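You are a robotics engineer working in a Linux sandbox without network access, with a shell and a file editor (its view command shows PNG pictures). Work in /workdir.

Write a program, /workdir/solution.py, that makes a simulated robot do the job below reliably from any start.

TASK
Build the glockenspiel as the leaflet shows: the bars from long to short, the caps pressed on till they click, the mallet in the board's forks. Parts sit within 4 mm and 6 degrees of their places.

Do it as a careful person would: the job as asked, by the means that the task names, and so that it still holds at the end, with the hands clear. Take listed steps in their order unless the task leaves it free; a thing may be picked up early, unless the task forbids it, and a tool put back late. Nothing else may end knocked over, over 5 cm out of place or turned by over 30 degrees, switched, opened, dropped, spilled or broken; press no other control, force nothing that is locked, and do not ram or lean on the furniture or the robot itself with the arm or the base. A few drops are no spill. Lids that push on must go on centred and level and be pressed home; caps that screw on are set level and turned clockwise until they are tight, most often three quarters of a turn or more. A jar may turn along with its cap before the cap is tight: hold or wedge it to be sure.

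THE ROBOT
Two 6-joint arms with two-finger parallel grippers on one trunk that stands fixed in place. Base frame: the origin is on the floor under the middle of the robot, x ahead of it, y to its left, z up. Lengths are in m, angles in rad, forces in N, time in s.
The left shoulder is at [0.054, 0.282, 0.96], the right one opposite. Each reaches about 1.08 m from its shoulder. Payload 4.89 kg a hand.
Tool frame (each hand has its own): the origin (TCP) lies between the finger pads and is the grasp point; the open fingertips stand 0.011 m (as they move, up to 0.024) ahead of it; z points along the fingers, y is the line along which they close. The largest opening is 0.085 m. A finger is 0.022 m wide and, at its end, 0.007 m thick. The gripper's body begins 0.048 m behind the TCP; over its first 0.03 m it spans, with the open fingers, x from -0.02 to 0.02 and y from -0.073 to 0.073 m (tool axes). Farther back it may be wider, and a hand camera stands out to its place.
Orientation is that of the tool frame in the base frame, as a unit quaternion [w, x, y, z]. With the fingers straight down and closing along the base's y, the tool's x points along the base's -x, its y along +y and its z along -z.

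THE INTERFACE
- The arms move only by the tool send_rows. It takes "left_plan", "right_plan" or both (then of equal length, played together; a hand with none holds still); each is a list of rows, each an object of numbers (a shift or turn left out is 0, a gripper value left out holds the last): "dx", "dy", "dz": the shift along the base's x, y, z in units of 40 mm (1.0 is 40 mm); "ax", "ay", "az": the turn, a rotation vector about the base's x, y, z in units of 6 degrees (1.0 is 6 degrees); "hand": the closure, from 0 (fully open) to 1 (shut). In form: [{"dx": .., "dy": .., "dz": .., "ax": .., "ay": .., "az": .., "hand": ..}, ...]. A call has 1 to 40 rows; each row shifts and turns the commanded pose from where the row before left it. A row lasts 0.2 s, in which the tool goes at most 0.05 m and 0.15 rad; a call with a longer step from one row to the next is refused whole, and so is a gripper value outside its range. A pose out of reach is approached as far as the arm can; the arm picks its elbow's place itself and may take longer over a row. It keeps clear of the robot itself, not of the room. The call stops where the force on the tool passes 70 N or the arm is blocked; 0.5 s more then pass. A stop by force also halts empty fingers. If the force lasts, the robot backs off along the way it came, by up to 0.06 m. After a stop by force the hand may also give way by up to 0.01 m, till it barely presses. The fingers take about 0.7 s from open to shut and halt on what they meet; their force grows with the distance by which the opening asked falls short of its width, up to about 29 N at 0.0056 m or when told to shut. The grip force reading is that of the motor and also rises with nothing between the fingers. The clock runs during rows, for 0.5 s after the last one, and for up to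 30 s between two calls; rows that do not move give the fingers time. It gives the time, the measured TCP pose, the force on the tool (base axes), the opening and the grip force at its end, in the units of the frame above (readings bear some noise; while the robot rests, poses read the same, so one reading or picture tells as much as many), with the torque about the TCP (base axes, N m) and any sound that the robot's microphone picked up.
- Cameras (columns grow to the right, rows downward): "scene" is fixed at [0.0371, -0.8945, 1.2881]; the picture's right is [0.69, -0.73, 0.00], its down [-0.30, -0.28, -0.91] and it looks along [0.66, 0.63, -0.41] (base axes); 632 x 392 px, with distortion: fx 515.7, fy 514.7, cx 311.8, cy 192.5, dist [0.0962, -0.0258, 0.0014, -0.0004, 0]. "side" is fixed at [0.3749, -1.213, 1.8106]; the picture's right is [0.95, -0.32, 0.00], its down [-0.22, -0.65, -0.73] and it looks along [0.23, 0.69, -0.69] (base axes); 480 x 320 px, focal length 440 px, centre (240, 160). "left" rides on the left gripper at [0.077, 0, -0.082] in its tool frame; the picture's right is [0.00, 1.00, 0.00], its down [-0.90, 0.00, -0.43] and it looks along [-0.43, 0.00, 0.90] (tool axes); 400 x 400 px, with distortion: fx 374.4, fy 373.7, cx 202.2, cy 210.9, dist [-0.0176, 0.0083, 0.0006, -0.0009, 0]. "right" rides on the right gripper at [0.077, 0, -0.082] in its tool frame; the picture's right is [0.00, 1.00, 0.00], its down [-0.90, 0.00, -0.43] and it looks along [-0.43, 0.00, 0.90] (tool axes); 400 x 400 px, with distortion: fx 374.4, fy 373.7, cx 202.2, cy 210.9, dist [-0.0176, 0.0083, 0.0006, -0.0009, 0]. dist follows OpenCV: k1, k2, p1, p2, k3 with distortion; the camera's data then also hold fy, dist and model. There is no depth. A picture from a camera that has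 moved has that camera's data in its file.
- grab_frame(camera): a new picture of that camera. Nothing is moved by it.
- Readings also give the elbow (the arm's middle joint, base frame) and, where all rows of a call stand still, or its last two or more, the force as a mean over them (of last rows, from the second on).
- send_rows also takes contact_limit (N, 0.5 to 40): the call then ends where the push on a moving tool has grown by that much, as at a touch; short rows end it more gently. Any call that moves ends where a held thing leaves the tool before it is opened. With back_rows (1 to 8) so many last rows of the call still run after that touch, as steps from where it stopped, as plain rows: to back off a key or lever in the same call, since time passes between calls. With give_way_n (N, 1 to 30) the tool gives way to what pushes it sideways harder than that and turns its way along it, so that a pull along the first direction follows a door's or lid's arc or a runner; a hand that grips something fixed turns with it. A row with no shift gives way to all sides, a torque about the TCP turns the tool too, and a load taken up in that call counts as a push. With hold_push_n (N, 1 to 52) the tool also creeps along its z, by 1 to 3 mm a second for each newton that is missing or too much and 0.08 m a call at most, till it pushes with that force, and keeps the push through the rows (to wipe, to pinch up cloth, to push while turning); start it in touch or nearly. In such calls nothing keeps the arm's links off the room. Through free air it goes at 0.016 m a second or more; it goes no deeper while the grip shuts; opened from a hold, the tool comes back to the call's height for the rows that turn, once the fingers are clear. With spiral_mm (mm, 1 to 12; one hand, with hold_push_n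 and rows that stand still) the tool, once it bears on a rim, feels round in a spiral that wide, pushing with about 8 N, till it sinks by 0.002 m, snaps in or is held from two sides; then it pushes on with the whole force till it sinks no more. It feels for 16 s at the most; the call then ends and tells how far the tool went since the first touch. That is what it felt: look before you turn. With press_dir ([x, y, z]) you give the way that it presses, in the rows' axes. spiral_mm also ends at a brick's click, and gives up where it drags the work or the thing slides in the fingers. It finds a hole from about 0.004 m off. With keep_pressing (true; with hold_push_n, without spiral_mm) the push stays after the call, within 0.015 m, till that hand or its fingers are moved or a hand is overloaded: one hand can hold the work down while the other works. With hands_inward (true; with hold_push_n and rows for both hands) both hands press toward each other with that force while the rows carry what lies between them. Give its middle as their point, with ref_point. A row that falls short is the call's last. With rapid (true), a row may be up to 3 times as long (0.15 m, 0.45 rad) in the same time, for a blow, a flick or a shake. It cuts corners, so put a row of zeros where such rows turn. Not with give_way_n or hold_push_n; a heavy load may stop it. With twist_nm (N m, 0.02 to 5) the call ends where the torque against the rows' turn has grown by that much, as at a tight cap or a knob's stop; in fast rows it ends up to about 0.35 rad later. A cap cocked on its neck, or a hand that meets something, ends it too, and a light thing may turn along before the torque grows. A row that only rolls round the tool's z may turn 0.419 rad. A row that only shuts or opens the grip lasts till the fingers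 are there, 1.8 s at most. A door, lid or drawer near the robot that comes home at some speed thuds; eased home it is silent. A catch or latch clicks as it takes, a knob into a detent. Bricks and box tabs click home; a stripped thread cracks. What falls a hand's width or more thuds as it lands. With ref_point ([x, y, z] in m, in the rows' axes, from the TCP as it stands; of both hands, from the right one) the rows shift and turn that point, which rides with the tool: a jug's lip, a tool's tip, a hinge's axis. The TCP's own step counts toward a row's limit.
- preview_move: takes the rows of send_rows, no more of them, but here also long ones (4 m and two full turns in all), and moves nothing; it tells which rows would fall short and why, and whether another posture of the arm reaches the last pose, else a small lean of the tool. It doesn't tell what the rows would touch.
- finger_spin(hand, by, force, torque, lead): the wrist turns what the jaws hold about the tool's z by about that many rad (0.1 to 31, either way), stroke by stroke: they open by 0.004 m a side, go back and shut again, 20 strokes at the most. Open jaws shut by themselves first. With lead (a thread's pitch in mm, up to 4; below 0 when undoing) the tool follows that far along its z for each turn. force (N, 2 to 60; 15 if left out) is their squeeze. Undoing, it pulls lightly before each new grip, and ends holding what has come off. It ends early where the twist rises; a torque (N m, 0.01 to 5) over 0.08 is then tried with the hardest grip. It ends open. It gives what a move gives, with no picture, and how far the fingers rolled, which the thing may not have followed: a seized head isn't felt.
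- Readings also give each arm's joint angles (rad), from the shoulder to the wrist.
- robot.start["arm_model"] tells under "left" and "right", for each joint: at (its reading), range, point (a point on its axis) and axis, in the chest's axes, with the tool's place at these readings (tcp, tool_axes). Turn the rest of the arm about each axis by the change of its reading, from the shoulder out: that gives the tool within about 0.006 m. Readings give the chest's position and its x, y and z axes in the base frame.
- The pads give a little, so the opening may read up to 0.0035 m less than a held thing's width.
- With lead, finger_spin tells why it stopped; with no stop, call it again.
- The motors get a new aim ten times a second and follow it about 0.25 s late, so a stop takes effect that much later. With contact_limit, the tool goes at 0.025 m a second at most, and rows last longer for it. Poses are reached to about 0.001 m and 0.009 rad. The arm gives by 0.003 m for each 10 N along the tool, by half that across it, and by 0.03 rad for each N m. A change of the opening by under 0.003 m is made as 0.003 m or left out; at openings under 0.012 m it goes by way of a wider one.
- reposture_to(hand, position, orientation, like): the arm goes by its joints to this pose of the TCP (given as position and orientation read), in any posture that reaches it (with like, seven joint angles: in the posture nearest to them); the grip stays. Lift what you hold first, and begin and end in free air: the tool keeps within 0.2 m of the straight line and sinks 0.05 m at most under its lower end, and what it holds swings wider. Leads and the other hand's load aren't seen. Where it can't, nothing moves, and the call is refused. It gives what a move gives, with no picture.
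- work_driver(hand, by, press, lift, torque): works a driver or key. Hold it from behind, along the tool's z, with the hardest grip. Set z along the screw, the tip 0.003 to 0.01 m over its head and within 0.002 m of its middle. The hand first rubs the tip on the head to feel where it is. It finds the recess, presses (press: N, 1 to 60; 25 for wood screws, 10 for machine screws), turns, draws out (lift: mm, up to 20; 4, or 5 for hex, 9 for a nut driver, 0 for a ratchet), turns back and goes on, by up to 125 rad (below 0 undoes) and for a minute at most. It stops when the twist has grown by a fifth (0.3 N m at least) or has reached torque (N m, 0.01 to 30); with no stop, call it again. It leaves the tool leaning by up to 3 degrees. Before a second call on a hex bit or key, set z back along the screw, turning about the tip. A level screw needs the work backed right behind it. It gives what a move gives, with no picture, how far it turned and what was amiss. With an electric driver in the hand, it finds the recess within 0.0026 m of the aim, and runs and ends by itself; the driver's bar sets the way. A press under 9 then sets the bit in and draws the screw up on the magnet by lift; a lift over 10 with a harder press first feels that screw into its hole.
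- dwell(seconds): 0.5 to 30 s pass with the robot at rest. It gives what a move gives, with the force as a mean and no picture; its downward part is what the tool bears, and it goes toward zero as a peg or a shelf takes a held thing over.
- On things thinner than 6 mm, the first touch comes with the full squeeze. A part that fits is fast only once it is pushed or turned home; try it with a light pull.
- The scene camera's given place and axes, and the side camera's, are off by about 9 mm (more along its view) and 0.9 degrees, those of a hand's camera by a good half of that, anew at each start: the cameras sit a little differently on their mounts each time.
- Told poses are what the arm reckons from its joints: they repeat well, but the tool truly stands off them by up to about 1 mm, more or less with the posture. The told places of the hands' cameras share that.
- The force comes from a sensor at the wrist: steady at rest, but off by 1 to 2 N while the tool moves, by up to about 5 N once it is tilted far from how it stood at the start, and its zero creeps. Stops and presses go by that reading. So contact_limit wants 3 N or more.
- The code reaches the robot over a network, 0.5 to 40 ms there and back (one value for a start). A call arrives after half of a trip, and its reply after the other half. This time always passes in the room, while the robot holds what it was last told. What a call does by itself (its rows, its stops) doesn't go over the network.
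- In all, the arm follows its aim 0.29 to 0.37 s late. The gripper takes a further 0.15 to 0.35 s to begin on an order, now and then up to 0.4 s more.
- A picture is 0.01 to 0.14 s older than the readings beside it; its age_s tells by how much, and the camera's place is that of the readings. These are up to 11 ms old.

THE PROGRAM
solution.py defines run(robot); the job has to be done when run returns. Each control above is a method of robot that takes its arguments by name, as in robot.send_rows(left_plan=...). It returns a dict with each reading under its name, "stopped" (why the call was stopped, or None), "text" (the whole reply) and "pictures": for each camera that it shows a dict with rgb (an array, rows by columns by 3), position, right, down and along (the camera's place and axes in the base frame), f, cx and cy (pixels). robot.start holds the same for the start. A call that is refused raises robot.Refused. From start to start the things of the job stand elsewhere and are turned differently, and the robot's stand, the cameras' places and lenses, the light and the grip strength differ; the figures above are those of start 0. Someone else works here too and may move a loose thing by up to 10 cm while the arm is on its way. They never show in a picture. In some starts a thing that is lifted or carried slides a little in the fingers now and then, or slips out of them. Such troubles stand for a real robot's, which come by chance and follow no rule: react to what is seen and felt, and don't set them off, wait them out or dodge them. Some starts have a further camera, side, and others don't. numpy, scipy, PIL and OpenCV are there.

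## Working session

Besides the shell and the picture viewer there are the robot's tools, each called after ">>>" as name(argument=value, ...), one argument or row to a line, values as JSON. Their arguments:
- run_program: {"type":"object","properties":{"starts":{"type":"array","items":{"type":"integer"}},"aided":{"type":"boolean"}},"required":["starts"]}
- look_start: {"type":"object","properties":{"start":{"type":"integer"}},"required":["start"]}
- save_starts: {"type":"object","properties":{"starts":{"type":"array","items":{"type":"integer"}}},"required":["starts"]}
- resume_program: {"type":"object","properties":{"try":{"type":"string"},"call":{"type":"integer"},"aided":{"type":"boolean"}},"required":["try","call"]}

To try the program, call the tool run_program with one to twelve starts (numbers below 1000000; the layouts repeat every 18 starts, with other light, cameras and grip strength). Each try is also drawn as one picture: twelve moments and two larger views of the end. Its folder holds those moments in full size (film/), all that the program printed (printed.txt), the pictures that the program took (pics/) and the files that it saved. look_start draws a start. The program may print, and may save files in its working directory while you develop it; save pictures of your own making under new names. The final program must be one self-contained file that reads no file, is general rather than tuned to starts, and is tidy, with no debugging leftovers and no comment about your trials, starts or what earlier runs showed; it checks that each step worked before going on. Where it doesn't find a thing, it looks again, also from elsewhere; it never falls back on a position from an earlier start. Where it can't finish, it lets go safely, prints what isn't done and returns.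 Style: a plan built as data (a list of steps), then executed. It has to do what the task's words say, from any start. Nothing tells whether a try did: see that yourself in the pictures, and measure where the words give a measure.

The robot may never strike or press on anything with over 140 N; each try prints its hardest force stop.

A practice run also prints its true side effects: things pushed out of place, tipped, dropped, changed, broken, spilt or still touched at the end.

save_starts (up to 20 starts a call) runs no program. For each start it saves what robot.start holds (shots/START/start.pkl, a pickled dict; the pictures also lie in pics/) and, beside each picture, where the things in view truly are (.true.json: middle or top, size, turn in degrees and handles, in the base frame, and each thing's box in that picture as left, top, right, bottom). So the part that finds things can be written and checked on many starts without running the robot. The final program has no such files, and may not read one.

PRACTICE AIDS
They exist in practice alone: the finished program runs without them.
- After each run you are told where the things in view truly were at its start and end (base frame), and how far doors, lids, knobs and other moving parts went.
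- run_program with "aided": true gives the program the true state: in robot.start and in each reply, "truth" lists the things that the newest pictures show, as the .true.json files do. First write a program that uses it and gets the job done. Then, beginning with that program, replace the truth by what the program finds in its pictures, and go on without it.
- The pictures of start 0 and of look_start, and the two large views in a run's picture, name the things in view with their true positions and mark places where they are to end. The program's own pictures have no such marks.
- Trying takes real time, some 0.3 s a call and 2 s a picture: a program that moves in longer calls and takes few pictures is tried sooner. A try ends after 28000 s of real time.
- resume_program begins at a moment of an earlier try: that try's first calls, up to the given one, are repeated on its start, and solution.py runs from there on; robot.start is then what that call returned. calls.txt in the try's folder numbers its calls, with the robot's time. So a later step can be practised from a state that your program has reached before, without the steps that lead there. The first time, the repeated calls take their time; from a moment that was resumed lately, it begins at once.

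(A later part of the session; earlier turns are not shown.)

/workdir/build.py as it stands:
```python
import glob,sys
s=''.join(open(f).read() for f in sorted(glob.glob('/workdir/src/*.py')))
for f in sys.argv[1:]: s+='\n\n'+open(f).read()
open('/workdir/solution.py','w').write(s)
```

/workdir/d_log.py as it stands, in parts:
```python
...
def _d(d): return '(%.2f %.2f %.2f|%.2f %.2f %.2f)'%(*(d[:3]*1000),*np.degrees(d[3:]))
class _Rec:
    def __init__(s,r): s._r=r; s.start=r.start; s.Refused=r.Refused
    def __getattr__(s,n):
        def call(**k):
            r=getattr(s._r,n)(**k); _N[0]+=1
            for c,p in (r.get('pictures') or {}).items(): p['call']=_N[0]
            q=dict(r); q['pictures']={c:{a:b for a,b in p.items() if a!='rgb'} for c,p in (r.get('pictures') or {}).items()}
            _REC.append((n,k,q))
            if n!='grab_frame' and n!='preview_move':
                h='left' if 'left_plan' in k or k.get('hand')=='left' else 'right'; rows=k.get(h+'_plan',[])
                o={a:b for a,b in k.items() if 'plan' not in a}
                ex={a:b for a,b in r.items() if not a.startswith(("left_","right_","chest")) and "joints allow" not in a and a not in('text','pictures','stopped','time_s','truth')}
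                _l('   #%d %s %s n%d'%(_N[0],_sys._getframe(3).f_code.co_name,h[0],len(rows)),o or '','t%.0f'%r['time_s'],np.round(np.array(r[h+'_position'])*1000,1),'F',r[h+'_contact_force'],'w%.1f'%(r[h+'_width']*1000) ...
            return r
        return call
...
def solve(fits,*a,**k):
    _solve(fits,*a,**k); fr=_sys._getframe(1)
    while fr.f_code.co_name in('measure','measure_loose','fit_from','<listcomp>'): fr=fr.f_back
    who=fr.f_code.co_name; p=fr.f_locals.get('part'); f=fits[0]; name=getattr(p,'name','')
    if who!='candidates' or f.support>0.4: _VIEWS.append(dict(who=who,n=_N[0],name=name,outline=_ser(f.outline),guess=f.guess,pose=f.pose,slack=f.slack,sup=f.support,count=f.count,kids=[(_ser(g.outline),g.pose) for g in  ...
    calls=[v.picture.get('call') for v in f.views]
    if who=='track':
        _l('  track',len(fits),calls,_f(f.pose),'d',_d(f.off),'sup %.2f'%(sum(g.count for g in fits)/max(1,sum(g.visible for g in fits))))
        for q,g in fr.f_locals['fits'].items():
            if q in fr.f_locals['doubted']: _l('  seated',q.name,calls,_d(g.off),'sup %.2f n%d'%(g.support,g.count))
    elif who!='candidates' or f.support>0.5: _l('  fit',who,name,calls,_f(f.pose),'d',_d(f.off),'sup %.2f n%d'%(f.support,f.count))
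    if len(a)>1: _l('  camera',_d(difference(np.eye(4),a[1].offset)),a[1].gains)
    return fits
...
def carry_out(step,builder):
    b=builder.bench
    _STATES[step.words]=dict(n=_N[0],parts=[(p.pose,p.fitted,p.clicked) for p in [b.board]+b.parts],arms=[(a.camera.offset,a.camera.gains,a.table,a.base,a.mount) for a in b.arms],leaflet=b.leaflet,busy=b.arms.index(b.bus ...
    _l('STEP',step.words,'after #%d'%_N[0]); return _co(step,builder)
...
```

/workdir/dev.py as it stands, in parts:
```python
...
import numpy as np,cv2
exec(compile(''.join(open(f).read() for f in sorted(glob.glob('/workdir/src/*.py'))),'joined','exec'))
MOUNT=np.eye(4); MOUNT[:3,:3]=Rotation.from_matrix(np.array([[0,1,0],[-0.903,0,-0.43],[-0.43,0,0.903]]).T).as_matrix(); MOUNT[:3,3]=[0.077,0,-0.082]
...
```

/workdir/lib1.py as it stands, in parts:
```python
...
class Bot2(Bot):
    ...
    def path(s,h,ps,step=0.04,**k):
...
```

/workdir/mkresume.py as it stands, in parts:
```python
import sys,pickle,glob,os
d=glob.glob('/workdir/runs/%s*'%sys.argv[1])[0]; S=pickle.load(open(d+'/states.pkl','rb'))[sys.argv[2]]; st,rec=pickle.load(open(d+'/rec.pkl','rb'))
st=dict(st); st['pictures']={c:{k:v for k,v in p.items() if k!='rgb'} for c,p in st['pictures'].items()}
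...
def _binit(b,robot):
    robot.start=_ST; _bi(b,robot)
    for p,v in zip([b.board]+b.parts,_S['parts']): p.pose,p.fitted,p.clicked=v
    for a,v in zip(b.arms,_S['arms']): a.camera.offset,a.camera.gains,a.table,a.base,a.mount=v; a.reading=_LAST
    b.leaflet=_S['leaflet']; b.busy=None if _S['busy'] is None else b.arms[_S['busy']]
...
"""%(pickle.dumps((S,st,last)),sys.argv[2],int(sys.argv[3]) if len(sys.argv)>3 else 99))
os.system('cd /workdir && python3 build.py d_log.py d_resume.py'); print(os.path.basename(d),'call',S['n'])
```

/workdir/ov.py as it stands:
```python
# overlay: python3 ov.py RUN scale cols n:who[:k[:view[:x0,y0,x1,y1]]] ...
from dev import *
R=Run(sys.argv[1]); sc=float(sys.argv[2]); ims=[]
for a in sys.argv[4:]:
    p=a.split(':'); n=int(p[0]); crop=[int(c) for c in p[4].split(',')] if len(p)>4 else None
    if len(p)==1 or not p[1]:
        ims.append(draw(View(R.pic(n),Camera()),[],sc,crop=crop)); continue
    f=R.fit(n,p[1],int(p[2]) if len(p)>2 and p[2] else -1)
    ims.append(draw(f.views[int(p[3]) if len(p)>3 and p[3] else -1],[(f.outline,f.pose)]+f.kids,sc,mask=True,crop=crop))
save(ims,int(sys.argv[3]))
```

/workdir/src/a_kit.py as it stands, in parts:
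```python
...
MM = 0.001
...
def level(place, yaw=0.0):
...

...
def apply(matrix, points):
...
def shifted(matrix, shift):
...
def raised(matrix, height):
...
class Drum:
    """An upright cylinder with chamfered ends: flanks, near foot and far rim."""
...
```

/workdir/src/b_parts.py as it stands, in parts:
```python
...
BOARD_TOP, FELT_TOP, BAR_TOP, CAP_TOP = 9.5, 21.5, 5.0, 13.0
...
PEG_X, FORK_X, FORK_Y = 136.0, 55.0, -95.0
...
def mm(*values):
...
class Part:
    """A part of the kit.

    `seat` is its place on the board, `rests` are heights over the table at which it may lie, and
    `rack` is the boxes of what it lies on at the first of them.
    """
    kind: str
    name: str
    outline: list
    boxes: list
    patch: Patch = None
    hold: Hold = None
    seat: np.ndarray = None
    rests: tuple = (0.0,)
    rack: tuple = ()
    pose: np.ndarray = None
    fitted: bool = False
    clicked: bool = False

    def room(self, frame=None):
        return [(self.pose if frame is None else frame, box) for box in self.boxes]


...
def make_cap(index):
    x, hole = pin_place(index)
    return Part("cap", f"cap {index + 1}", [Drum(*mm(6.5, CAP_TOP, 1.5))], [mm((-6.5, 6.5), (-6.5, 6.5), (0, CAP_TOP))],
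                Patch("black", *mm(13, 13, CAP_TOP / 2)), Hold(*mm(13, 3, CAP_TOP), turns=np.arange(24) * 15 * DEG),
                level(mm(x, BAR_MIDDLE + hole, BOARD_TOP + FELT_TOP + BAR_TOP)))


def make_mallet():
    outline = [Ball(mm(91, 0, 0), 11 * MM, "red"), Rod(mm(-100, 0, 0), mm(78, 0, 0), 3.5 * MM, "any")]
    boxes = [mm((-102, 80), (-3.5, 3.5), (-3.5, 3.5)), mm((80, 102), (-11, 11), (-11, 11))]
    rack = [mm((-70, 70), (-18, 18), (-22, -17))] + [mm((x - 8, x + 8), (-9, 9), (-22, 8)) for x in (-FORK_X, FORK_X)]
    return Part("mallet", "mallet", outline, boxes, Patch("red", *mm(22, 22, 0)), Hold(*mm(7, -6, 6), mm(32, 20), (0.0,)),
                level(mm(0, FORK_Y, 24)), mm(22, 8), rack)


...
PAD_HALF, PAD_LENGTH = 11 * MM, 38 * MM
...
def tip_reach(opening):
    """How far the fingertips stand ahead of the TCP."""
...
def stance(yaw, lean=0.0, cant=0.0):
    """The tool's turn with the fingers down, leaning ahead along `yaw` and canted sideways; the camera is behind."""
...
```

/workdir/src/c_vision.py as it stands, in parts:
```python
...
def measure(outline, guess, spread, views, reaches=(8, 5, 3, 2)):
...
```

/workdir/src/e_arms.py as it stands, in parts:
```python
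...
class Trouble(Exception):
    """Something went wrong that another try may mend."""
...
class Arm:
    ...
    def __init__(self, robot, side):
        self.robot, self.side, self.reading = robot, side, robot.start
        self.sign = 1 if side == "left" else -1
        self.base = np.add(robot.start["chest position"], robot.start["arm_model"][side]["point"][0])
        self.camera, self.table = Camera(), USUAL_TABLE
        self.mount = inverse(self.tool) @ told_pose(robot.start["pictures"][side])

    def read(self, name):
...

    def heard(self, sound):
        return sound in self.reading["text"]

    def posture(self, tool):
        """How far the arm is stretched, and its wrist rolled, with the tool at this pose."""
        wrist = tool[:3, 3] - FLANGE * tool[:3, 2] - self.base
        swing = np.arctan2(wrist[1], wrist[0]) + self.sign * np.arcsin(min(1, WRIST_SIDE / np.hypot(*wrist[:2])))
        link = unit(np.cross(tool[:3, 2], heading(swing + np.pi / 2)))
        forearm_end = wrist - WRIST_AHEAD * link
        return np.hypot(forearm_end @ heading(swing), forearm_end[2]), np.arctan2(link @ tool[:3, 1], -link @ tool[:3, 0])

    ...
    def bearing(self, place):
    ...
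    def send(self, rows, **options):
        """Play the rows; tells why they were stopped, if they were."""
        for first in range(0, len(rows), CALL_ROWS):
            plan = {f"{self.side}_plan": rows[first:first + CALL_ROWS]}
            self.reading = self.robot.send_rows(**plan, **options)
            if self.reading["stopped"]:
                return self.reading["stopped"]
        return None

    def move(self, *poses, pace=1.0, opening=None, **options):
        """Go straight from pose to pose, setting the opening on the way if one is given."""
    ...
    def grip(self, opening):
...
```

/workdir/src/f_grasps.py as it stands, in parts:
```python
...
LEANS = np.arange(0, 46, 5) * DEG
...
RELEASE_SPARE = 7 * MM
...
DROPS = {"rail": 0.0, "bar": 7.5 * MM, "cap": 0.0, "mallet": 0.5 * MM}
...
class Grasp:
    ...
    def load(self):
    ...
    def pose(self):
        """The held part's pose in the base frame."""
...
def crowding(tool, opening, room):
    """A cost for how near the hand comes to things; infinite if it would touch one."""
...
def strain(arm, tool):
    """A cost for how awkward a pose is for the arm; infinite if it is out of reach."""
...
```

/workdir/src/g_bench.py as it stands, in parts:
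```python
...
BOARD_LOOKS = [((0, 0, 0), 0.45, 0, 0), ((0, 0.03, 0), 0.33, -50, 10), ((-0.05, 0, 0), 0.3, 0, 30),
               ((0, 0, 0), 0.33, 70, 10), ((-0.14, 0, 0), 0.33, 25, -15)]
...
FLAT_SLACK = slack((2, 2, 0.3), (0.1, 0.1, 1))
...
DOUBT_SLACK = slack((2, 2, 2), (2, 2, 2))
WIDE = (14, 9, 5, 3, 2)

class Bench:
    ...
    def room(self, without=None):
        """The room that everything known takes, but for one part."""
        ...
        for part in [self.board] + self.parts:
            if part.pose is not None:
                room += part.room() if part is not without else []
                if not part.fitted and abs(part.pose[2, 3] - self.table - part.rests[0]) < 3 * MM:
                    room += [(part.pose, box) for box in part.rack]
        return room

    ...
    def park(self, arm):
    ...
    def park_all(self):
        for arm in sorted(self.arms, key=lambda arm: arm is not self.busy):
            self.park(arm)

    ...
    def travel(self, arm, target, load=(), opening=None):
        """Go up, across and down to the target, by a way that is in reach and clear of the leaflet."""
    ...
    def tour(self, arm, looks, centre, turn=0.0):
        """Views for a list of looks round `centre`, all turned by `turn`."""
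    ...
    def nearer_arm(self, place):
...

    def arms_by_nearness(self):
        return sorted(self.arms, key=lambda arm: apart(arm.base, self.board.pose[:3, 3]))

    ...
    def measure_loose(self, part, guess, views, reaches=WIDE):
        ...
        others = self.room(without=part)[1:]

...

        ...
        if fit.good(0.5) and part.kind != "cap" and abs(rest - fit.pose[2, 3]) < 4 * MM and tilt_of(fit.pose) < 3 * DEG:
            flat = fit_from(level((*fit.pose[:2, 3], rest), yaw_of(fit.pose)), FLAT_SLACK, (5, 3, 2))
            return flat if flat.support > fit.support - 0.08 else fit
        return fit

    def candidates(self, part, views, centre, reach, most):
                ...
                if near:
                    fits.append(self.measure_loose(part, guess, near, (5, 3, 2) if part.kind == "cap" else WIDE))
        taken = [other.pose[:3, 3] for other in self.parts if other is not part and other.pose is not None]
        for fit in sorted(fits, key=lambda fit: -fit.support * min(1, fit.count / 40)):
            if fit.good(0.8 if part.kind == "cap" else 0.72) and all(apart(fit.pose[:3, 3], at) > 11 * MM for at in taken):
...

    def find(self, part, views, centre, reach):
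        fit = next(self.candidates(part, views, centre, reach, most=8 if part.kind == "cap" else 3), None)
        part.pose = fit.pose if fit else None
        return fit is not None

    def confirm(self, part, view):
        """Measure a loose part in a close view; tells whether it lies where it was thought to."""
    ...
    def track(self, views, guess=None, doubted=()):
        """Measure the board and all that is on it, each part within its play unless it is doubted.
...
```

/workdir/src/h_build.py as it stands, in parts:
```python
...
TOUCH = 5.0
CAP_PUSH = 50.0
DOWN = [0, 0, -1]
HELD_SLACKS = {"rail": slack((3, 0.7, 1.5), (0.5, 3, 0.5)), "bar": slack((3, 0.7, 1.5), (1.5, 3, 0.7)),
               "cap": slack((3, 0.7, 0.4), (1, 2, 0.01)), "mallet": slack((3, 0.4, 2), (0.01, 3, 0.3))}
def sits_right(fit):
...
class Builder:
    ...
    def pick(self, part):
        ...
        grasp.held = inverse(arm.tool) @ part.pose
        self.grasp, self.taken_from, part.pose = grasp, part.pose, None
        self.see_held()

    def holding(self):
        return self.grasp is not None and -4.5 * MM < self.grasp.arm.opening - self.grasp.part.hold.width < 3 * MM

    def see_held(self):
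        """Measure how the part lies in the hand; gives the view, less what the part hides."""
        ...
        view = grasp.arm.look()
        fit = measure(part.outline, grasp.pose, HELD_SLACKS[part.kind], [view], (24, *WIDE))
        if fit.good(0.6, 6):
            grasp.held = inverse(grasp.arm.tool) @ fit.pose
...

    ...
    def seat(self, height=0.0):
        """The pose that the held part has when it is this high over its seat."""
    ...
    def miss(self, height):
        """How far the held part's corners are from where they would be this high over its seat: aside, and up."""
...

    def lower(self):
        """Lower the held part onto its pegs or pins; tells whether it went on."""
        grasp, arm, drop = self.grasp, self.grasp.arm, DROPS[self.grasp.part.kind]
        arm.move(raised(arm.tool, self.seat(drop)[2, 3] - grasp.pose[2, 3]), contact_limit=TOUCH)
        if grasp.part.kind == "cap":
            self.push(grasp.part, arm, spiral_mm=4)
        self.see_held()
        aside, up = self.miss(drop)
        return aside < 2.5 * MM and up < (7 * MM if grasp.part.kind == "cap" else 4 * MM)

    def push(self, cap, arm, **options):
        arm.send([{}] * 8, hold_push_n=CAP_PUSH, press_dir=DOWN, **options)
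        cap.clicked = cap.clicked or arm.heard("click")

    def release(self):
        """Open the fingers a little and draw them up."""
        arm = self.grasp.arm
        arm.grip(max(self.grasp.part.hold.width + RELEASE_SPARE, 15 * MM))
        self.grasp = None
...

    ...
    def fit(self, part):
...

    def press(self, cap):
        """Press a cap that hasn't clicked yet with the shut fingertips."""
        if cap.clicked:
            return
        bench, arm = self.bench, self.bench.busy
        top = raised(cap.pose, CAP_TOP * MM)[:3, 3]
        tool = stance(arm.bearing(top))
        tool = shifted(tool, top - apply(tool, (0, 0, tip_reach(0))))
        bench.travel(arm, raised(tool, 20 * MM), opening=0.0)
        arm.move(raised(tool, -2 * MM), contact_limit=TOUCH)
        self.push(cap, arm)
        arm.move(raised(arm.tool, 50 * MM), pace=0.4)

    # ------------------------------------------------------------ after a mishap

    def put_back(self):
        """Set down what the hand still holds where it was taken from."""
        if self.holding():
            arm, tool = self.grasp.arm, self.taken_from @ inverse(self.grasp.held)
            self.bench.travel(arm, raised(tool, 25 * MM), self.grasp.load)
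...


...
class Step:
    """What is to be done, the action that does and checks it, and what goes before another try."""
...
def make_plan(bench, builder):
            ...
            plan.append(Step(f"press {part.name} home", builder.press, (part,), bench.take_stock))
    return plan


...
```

```bash
cd /workdir && python3 - <<'EOF'
def sub(f,a,b):
    s=open('/workdir/src/'+f).read(); assert a in s,(f,a); open('/workdir/src/'+f,'w').write(s.replace(a,b,1))
def cut(f,a,b,new):
    s=open('/workdir/src/'+f).read(); i=s.index(a); j=s.index(b,i); open('/workdir/src/'+f,'w').write(s[:i]+new+s[j:])
sub('b_parts.py','Drum(*mm(6.5, CAP_TOP, 1.5))','Drum(*mm(6.5, CAP_TOP, 1.1))')
cut('e_arms.py','    def heard(','    def posture(','')
sub('e_arms.py','''            if self.reading["stopped"]:''','''            self.snapped |= any(sound in str(self.reading.get("heard")) for sound in ("snap", "click"))
            if self.reading["stopped"]:''')
sub('e_arms.py','''        self.mount =''','''        self.snapped = False
        self.mount =''')
sub('h_build.py','''        fit = measure(part.outline, grasp.pose, HELD_SLACKS[part.kind], [view], (24, *WIDE))
''','''        fit = max((measure(part.outline, grasp.pose, HELD_SLACKS[part.kind], [view], reaches)
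                   for reaches in (NARROW, (24, *WIDE))), key=lambda fit: fit.count)
''')
sub('g_bench.py','WIDE = (14, 9, 5, 3, 2)','WIDE, NARROW = (14, 9, 5, 3, 2), (5, 3, 2)')
s=open('src/g_bench.py').read().replace('FLAT_SLACK, (5, 3, 2))','FLAT_SLACK, NARROW)').replace('near, (5, 3, 2) if','near, NARROW if'); open('src/g_bench.py','w').write(s)
cut('h_build.py','    def lower(self):','    def release(self):','''    def lower(self):
        """Lower the held part onto its pegs or pins; tells whether it went on."""
        grasp, arm, drop = self.grasp, self.grasp.arm, DROPS[self.grasp.part.kind]
        arm.snapped = False
        arm.move(raised(arm.tool, self.seat(drop)[2, 3] - grasp.pose[2, 3]), contact_limit=TOUCH)
        if grasp.part.kind == "cap":
            if self.miss(0)[1] > 6 * MM:
                arm.send([{}] * 6, hold_push_n=FEEL_PUSH, press_dir=DOWN, spiral_mm=4)
            grasp.part.clicked = arm.snapped
            return self.holding() and self.miss(0)[1] < 6 * MM
        self.see_held()
        aside, up = self.miss(drop)
        return aside < 2.5 * MM and up < 4 * MM

''')
cut('h_build.py','    def press(self, cap):','    # ------------------------------------------------------------ after a mishap','''    def press(self, cap):
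        """Press a cap with the shut fingertips till it clicks."""
        if cap.clicked:
            return
        arm, tool = plan_press(raised(cap.pose, CAP_TOP * MM)[:3, 3], self.bench.ready_arms(), self.bench.room(without=cap))
        self.bench.travel(arm, raised(tool, 15 * MM), opening=0.0)
        arm.snapped = False
        arm.move(raised(tool, -3 * MM), contact_limit=TOUCH)
        arm.send([{}] * 8, hold_push_n=CAP_PUSH, press_dir=DOWN)
        cap.clicked = arm.snapped
        arm.move(raised(arm.tool, 30 * MM), pace=0.4)
        if not cap.clicked:
            raise Trouble(f"{cap.name} didn't click")

''')
sub('h_build.py','CAP_PUSH = 50.0','FEEL_PUSH, CAP_PUSH = 12.0, 51.0')
sub('g_bench.py','''    def arms_by_nearness(self):''','''    def ready_arms(self):
        """The arms, the one that is out over the table first."""
        return sorted(self.arms, key=lambda arm: arm is not self.busy)

    def arms_by_nearness(self):''')
sub('g_bench.py','''        for arm in sorted(self.arms, key=lambda arm: arm is not self.busy):
            self.park(arm)''','''        for arm in self.ready_arms():
            self.park(arm)''')
s=open('src/f_grasps.py').read()
s+='''

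def plan_press(top, arms, room):
    """An arm, and the pose in which its shut fingertips bear on this point."""
    for lean, arm in product(LEANS, arms):
        tool = stance(arm.bearing(top), lean)
        tool = shifted(tool, top - apply(tool, (0.8 * PAD_HALF * (lean > 0), 0, tip_reach(0))))
        if strain(arm, tool) < 25 and crowding(raised(tool, 3 * MM), 0, room) < np.inf:
            return arm, tool
    raise Trouble("no hand gets at it")
'''
open('src/f_grasps.py','w').write(s)
s=open('d_log.py').read().replace("VERB=1\n","").replace('and "joints allow" not in a','and "joints allow" not in a and "stopped" not in a').replace("(r['stopped'] or '')[:90]","(r['stopped'] or '').split('): ')[-1][:30]")
open('d_log.py','w').write(s)
EOF
python3 mkresume.py 013 "fit the cap 1"
```

```text
013_start18 call 265
```

>>> resume_program(
  try="013_start18",
  call=265,
)

```text
start 18: the program ran to its end; ended at 710 s after 220 calls; force stops 0; side effects: none; picture: runs/015_start18/film.png
truly, at the start (base frame, m): glockenspiel board middle [0.827, -0.09, 0.735], turned -93.0 degrees; red felted rail middle [0.769, -0.329, 0.739], turned -178.0 degrees; green felted rail middle [0.881, -0.572, 0.736], turned -76.0 degrees; red bar middle [0.717, 0.245, 0.734], turned -98.0 degrees; orange bar middle [0.97, 0.206, 0.734], turned -90.0 degrees; yellow bar middle [0.701, 0.136, 0.734], turned -98.0 degrees; green bar middle [0.97, 0.316, 0.734], turned -90.0 degrees; teal bar middle [0.97, 0.151, 0.734], turned -90.0 degrees; blue bar middle [0.725, 0.299, 0.734], turned -98.0 degrees; purple bar middle [0.97, 0.261, 0.734], turned -90.0 degrees; pink bar middle [0.709, 0.19, 0.734], turned -98.0 degrees; mallet middle [0.662, -0.013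, 0.741], turned -96.0 degrees; pin cap middle [0.677, -0.386, 0.726], turned -179.0 degrees; pin cap middle [0.758, -0.42, 0.726], turned -43.0 degrees; pin cap middle [0.813, -0.366, 0.726], turned -170.0 degrees; pin cap middle [0.723, -0.387, 0.726], turned 35.0 degrees
truly, at the end (base frame, m): glockenspiel board middle [0.828, -0.089, 0.735], turned -93.0 degrees; red felted rail middle [0.884, -0.092, 0.748], turned -97.0 degrees; green felted rail middle [0.808, -0.088, 0.745], turned 90.0 degrees; red bar middle [0.853, 0.022, 0.753], turned -93.0 degrees; orange bar middle [0.851, -0.009, 0.753], turned -93.0 degrees; yellow bar middle [0.849, -0.041, 0.753], turned -93.0 degrees; green bar middle [0.847, -0.073, 0.753], turned -93.0 degrees; teal bar middle [0.846, -0.105, 0.753], turned -93.0 degrees; blue bar middle [0.844, -0.138, 0.753], turned -93.0 degrees; purple bar middle [0.842, -0.17, 0.753], turned -94.0 degrees; pink bar middle [0.84, -0.201, 0.753], turned -93.0 degrees; mallet middle [0.733, -0.083, 0.746], turned -93.0 degrees; pin cap middle [0.875, -0.172, 0.763], turned -123.0 degrees; pin cap middle [0.879, -0.14, 0.763], turned 14.0 degrees; pin cap middle [0.893, -0.012, 0.763], turned -113.0 degrees; pin cap middle [0.886, -0.076, 0.763], turned 91.0 degrees
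Trying to fit the cap 2: the cap 2 isn't in the hand.
```

```bash
cd /workdir; grep -E "lower|press [lr] n8|seated|TROUBLE|plan|mallet \[" runs/015_start18/log.txt | grep -v cand | sed -E "s/\{'(contact_limit|hold_push_n)[^}]*\}//" | cut -c1-165
```

```text
plan cap 1 (637.3 -264.0 718.6|y0.0 t0.0) left lean 10 cant -0 x -2 open 29 turns 315 75 0.2s
   #13 lower l n1  t416 [892.1  19.3 785.5] F [-0.5, -0.4, 1.3] w12.2 the force on the tool changed   
  seated cap 1 [16] (0.17 1.43 -0.64|0.47 -0.06 -0.00) sup 0.93 n28
plan cap 2 (877.9 -365.3 718.7|y0.0 t0.0) right lean 10 cant -0 x -2 open 29 turns 0 120 0.3s
TROUBLE #27 the cap 2 isn't in the hand
plan cap 2 (812.3 -364.9 718.7|y-0.0 t0.0) right lean 15 cant -0 x -4 open 29 turns 0 150 0.2s
   #66 lower r n1  t497 [889.  -16.4 786.9] F [-1.2, 0.7, 0.3] w13.0 the force on the tool changed   
  seated cap 2 [69] (-0.83 0.64 0.29|0.31 -0.02 -0.03) sup 1.00 n30
plan cap 3 (849.0 -410.5 718.7|y0.0 t0.0) right lean 10 cant -0 x -2 open 29 turns 345 135 0.2s
   #87 lower r n1  t527 [885.6 -46.4 786.5] F [-1.1, 0.9, 0.7] w13.0 the force on the tool changed   
  seated cap 3 [90] (-0.51 0.83 0.13|0.28 0.00 -0.01) sup 1.00 n30
plan cap 4 (722.5 -385.7 718.7|y0.0 t0.0) right lean 5 cant -0 x -1 open 29 turns 345 135 0.2s
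   #108 lower r n1  t556 [883.2 -77.5 785.1] F [-0.6, 0.6, -0.4] w13.0 the force on the tool changed   
  seated cap 4 [111] (-0.52 1.33 -0.51|0.37 0.47 0.00) sup 1.00 n30
plan cap 5 (997.6 -409.7 718.7|y-0.0 t0.0) right lean 15 cant -0 x -4 open 29 turns 0 150 0.2s
   #131 lower r n1  t588 [ 878.9 -110.7  785.8] F [-0.9, 0.4, 0.9] w13.0 the force on the tool changed   
  seated cap 5 [134] (-0.75 0.70 0.04|0.31 0.01 -0.03) sup 1.00 n30
plan cap 6 (757.6 -419.4 718.6|y-0.0 t0.0) right lean 5 cant -0 x -1 open 29 turns 345 135 0.2s
   #153 lower r n1  t619 [ 876.  -141.2  785.9] F [-0.7, 0.2, 0.8] w13.0 the force on the tool changed   
  seated cap 6 [156] (-0.61 1.14 -0.45|0.37 0.48 -0.00) sup 1.00 n30
plan cap 7 (676.6 -384.6 718.6|y0.0 t0.0) right lean 5 cant -0 x -1 open 29 turns 345 135 0.2s
   #174 lower r n1  t647 [ 872.9 -172.6  785.9] F [-0.7, 0.2, 0.8] w12.2 the force on the tool changed   
  seated cap 7 [177] (-1.12 1.10 0.10|0.14 0.16 -0.02) sup 0.93 n28
plan cap 8 (642.9 -455.8 718.6|y0.0 t0.0) right lean 5 cant -0 x -1 open 29 turns 345 135 0.2s
   #194 lower r n1  t675 [ 869.  -205.   785.2] F [-0.6, 0.4, 0.3] w13.0 the force on the tool changed   
  seated cap 8 [197] (-0.72 1.36 -0.07|0.29 0.36 0.00) sup 1.00 n30
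plan mallet (661.2 -14.4 733.8|y-95.6 t2.6) right lean 5 cant -0 x 33 open 23 turns 0 0 0.3s
  fit confirm mallet [204] (661.5 -12.7 737.9|y-95.6 t1.6) d (-1.50 0.17 4.24|0.02 0.96 -0.01) sup 0.96 n205
  fit confirm mallet [204] (661.5 -12.8 741.5|y-95.6 t0.0) d (0.06 -0.04 -0.11|0.00 0.01 0.02) sup 0.95 n199
  fit <genexpr> mallet [208] (661.2 -12.8 741.0|y-95.4 t0.1) d (0.02 -0.23 -0.56|0.00 -0.12 0.14) sup 1.00 n84
  fit <genexpr> mallet [208] (661.2 -12.8 741.0|y-95.4 t0.1) d (0.02 -0.23 -0.55|0.00 -0.12 0.14) sup 1.00 n84
  fit <genexpr> mallet [211] (732.7 -83.1 793.2|y-93.4 t0.2) d (-0.23 0.10 -0.27|-0.00 0.03 0.01) sup 1.00 n86
  fit <genexpr> mallet [211] (732.7 -83.1 793.2|y-93.4 t0.2) d (-0.23 0.10 -0.27|-0.00 0.01 0.01) sup 1.00 n86
  fit <genexpr> mallet [213] (733.0 -82.2 765.4|y-93.0 t0.1) d (0.04 -0.00 -0.22|-0.00 0.03 0.02) sup 1.00 n84
  fit <genexpr> mallet [213] (733.0 -82.2 765.4|y-93.0 t0.1) d (0.03 -0.00 -0.21|-0.00 0.03 0.02) sup 1.00 n84
   #214 lower r n1  t701 [ 731.4 -115.4  764.8] F [-0.6, 0.5, 0.6] w6.8 the force on the tool changed   
  fit <genexpr> mallet [215] (733.1 -82.3 745.4|y-92.9 t0.1) d (0.08 0.09 -0.09|-0.00 -0.00 -0.00) sup 1.00 n85
  fit <genexpr> mallet [215] (733.1 -82.3 745.4|y-92.9 t0.1) d (0.08 0.09 -0.08|-0.00 0.02 -0.00) sup 1.00 n85
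  seated mallet [218] (-0.18 -0.18 1.16|-0.00 0.36 0.31) sup 0.99 n180
```

View /workdir/runs/015_start18/film.png

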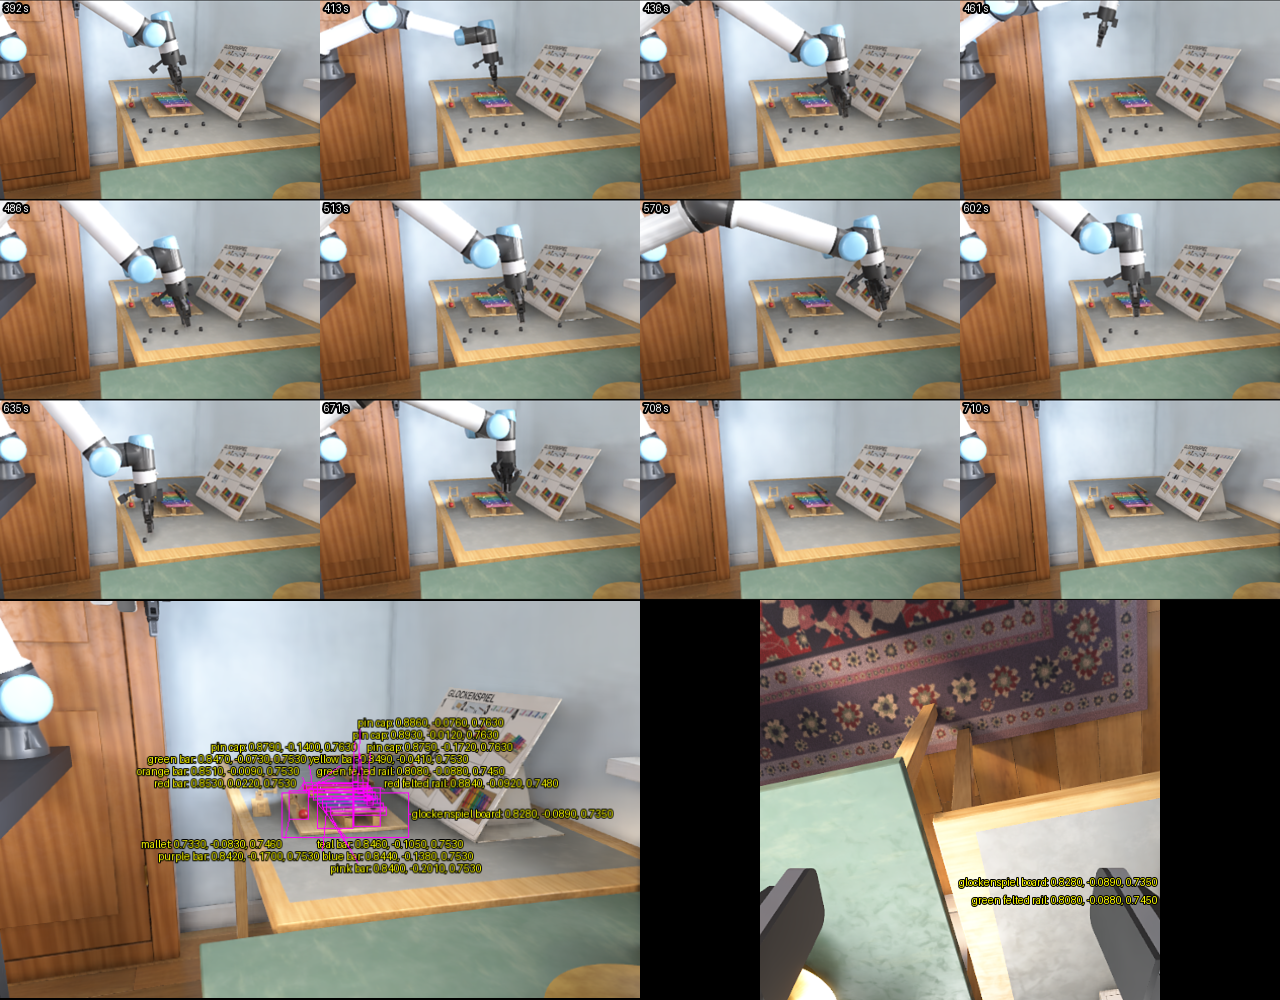

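```bash
cd /workdir && grep -E "n8 \{'hold" runs/015_start18/log.txt | sed -E "s/\{'(contact_limit|hold_push_n)[^}]*\}//" | cut -c1-130; python3 - <<'EOF'
import json
d=json.load(open('/workdir/shots/0/pics/000_scene.true.json')) if __import__('os').path.exists('/workdir/shots/0/pics/000_scene.true.json') else None
import glob
f=glob.glob('/workdir/shots/18/**/*scene*true.json',recursive=True)[0]; d=json.load(open(f))
for t in (d if isinstance(d,list) else d.get('things',d)):
    if any(k in str(t)[:60] for k in('mallet','board')): print(t)
EOF
python3 ov.py 015 2.2 3 204 215 218
```

```text
   #19 carry_out l n8  t424 [900.5  14.7 794. ] F [-9.4, 1.5, 49.6] w0.0  {'heard': 'snap'} 
   #72 carry_out r n8  t506 [896.4  -8.9 794.5] F [-10.0, -3.9, 49.9] w0.0  {'heard': 'snap'} 
   #93 carry_out r n8  t536 [894.5 -38.8 793.7] F [-9.8, -1.8, 50.6] w0.0  {'heard': 'snap'} 
   #114 carry_out r n8  t565 [886.5 -74.8 793.1] F [-12.8, -4.7, 50.7] w0.0  {'heard': 'snap'} 
   #137 carry_out r n8  t597 [ 882.  -105.7  793.1] F [-12.5, -2.0, 51.1] w0.0  {'heard': 'snap'} 
   #159 carry_out r n8  t628 [ 879.2 -137.7  792.9] F [-11.4, -1.9, 50.3] w0.0  {'heard': 'snap'} 
   #180 carry_out r n8  t656 [ 875.1 -170.7  793. ] F [-12.7, -3.4, 51.6] w0.0  {'heard': 'snap'} 
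   #200 carry_out r n8  t684 [ 872.2 -201.9  793. ] F [-13.4, 0.3, 51.0] w0.0  {'heard': 'snap'} 
{'name': 'glockenspiel board', 'centre': [0.827, -0.09, 0.735], 'size': [0.31, 0.225, 0.031], 'yaw': -93.0, 'tilt': 0, 'foot_top_z': [0.72, 0.751], 'box': [277, 183, 403, 232]}
{'name': 'mallet', 'centre': [0.662, -0.013, 0.741], 'size': [0.204, 0.022, 0.022], 'yaw': -96.0, 'tilt': 9, 'foot_top_z': [0.729, 0.754], 'box': [254, 184, 264, 211]}
```

View /workdir/v/a.png

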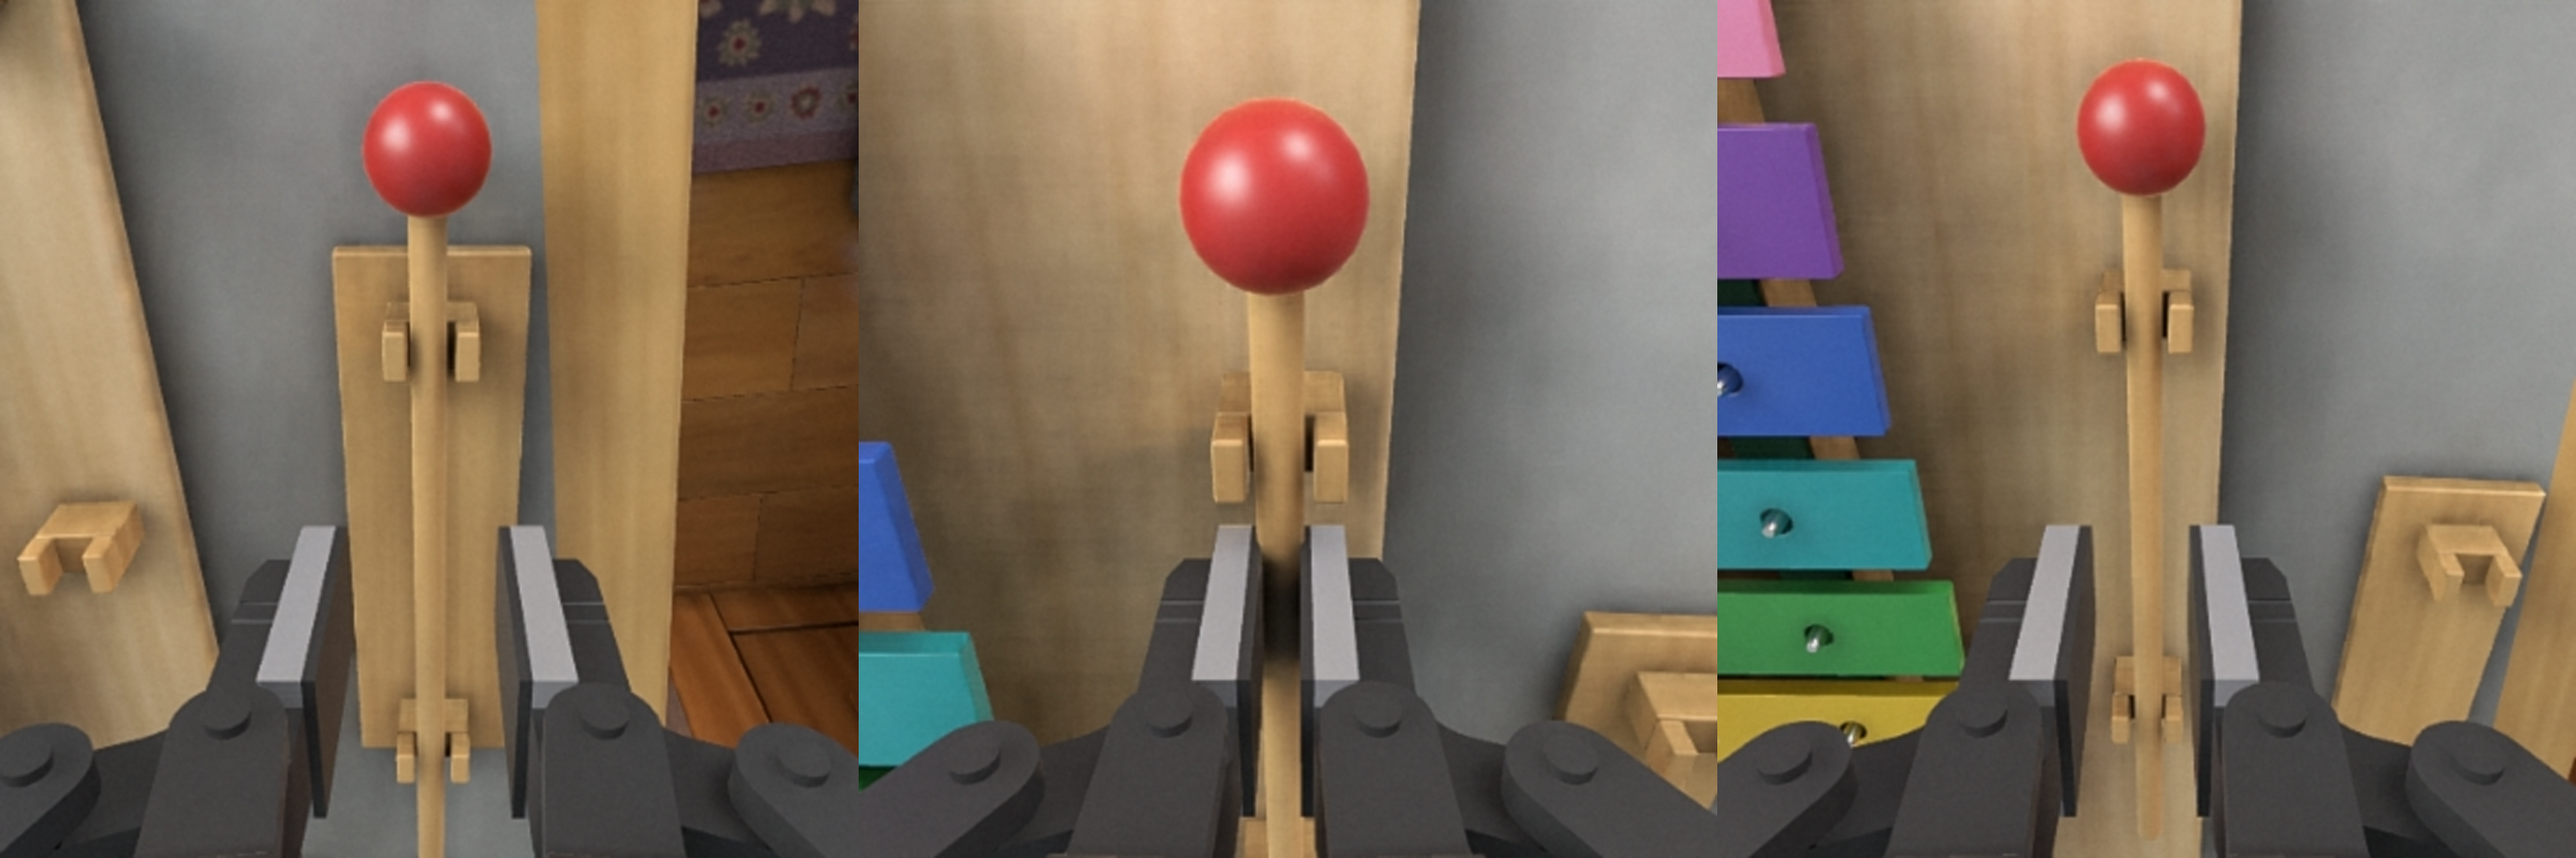

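```bash
cd /workdir && cat > edit.py <<'EOF'
def sub(f,a,b,n=1):
    s=open('/workdir/src/'+f).read(); assert a in s,(f,a); open('/workdir/src/'+f,'w').write(s.replace(a,b,n))
def cut(f,a,b,new):
    s=open('/workdir/src/'+f).read(); i=s.index(a); j=s.index(b,i) if b else len(s); open('/workdir/src/'+f,'w').write(s[:i]+new+s[j:])
EOF
python3 - <<'EOF'
from edit import *
sub('b_parts.py','level(mm(0, FORK_Y, 24)), mm(22, 8), rack)','level(mm(0, FORK_Y, 25.7)), mm(21.5, 8), rack)')
sub('b_parts.py','    pose: np.ndarray = None\n','    pose: np.ndarray = None\n    rack_pose: np.ndarray = None\n')
sub('h_build.py','12.0, 51.0','12.0, 52.0')
cut('g_bench.py','            if part.pose is not None:\n                room +=','        return room','''            if part.pose is not None and part is not without:
                room += part.room()
            if part.rack_pose is not None:
                room += [(part.rack_pose, box) for box in part.rack]
''')
sub('g_bench.py','''        part.pose = fit.pose if fit else None
''','''        part.pose = fit.pose if fit else None
        if fit and abs(fit.pose[2, 3] - self.table - part.rests[0]) < 3 * MM:
            part.rack_pose = fit.pose
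''')
sub('g_bench.py','key=lambda fit: -fit.support * min(1, fit.count / 40)):','key=lambda fit: -fit.support * min(1, fit.count / 40) - 0.05 * (fit.slack is FLAT_SLACK)):')
sub('h_build.py','''        self.grasp, self.taken_from, part.pose = grasp, part.pose, None
        self.see_held()
''','''        self.grasp, self.taken_from, part.pose = grasp, part.pose, None
        if not self.holding():
            self.release()
            raise Trouble(f"the fingers didn't shut on the {part.name}")
        self.see_held()
''')
sub('h_build.py','return self.grasp is not None and -4.5','return -4.5')
sub('h_build.py','''        if self.holding():
            arm, tool''','''        if self.grasp and self.grasp.arm.opening > 2 * MM:
            arm, tool''')
sub('h_build.py','arm.grip(max(self.grasp.part.hold.width + RELEASE_SPARE, 15 * MM))','arm.grip(max(self.grasp.part.hold.width, arm.opening, 8 * MM) + RELEASE_SPARE)')
sub('h_build.py','''    # ------------------------------------------------------------ after a mishap''','''    def review(self):
        """Look over the whole instrument."""
        bench, centre = self.bench, self.bench.board.pose[:3, 3]
        views = bench.tour(bench.nearer_arm(centre), BOARD_LOOKS[1:4], centre)
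        fits = bench.track(views, doubted=bench.parts)
        amiss = [part.name for part in bench.parts if not (fits and sits_right(fits[part]))]
        if amiss:
            raise Trouble("not seen in place: " + ", ".join(amiss))

    # ------------------------------------------------------------ after a mishap''')
sub('h_build.py','    return plan\n','    return plan + [Step("check the instrument", builder.review, (), bench.take_stock)]\n')
s=open('d_log.py').read()
s=s.replace("'<listcomp>')","'<listcomp>','<genexpr>')").replace("_sys._getframe(3).f_code.co_name","_who()")
s=s.replace("class _Rec:","""def _who():
    f=_sys._getframe(2)
    while f.f_code.co_name in('send','move','grip'): f=f.f_back
    return f.f_code.co_name
class _Rec:""").replace("(p.pose,p.fitted,p.clicked)","(p.pose,p.fitted,p.clicked,p.rack_pose)")
open('d_log.py','w').write(s)
s=open('mkresume.py').read().replace("p.pose,p.fitted,p.clicked=v","p.pose,p.fitted,p.clicked,p.rack_pose=(*v,None)[:4]"); open('mkresume.py','w').write(s)
EOF
cat > dig.py <<'EOF'
# digest of runs: python3 dig.py 016 017 ...
import sys,glob,re,numpy as np
for a in sys.argv[1:]:
    d=glob.glob('/workdir/runs/%s*'%a)[0]; L=open(d+'/log.txt').read().split('\n'); step=''; low={}; out=[]; sup={}; seat=[]; spir=0; held={}; snaps=0; fmax=0
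    nums=lambda s:np.array([float(x) for x in re.findall(r'-?\d+\.\d+',s)])
    for l in L:
        if l.startswith('STEP'): step=l[5:].split(' after')[0].replace('fit the ','')
        if l.startswith('TROUBLE'): out.append(l[8:])
        if 'Traceback' in l: out.append('CRASH')
        if 'snap' in l: snaps+=1
        if l.startswith('   #') and "'heard'" in l and 'snap' not in l: out.append(step+' '+l.split()[0]+' '+l[l.index("'heard'"):][:40])
        if ' lower ' in l and 'contact_limit' in l: low[step]=low.get(step,0)+1
        if 'spiral' in l: spir+=1
        m=re.match(r'  fit see_held (.*) \[(\d+)\].* d (\(.*\)) sup (\S+) n(\d+)',l)
        if m and int(m[5])>held.get(m[2],(0,0,0,-1))[3]: held[m[2]]=(m[1],nums(m[3]),float(m[4]),int(m[5]))
        m=re.match(r'  (track|seated|fit confirm) .*sup (\S+)',l)
        if m: sup.setdefault(m[1],[]).append(float(m[2]))
        m=re.match(r'  seated (.*) \[.*\] (\(.*\))',l)
        if m: seat.append(np.abs(nums(m[2])))
    print('==',d.split('/')[-1],L[-2],'snaps',snaps,'spirals',spir,'relower',{k:v for k,v in low.items() if v>1},'minsup',{k[-4:]:min(v) for k,v in sup.items()},'seat',np.max(seat,0).round(1) if seat else '')
    for n,(name,dd,s,c) in held.items():
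        if np.abs(dd[:3]).max()>1.8 or np.abs(dd[3:]).max()>2 or s<(0.5 if 'cap' in name else 0.8): out.append('%s held %s %s %.2f'%(n,name,dd.round(1).tolist(),s))
    for o in out[:14]: print('  ',o)
EOF
python3 build.py d_log.py
```

```text
(no output)
```

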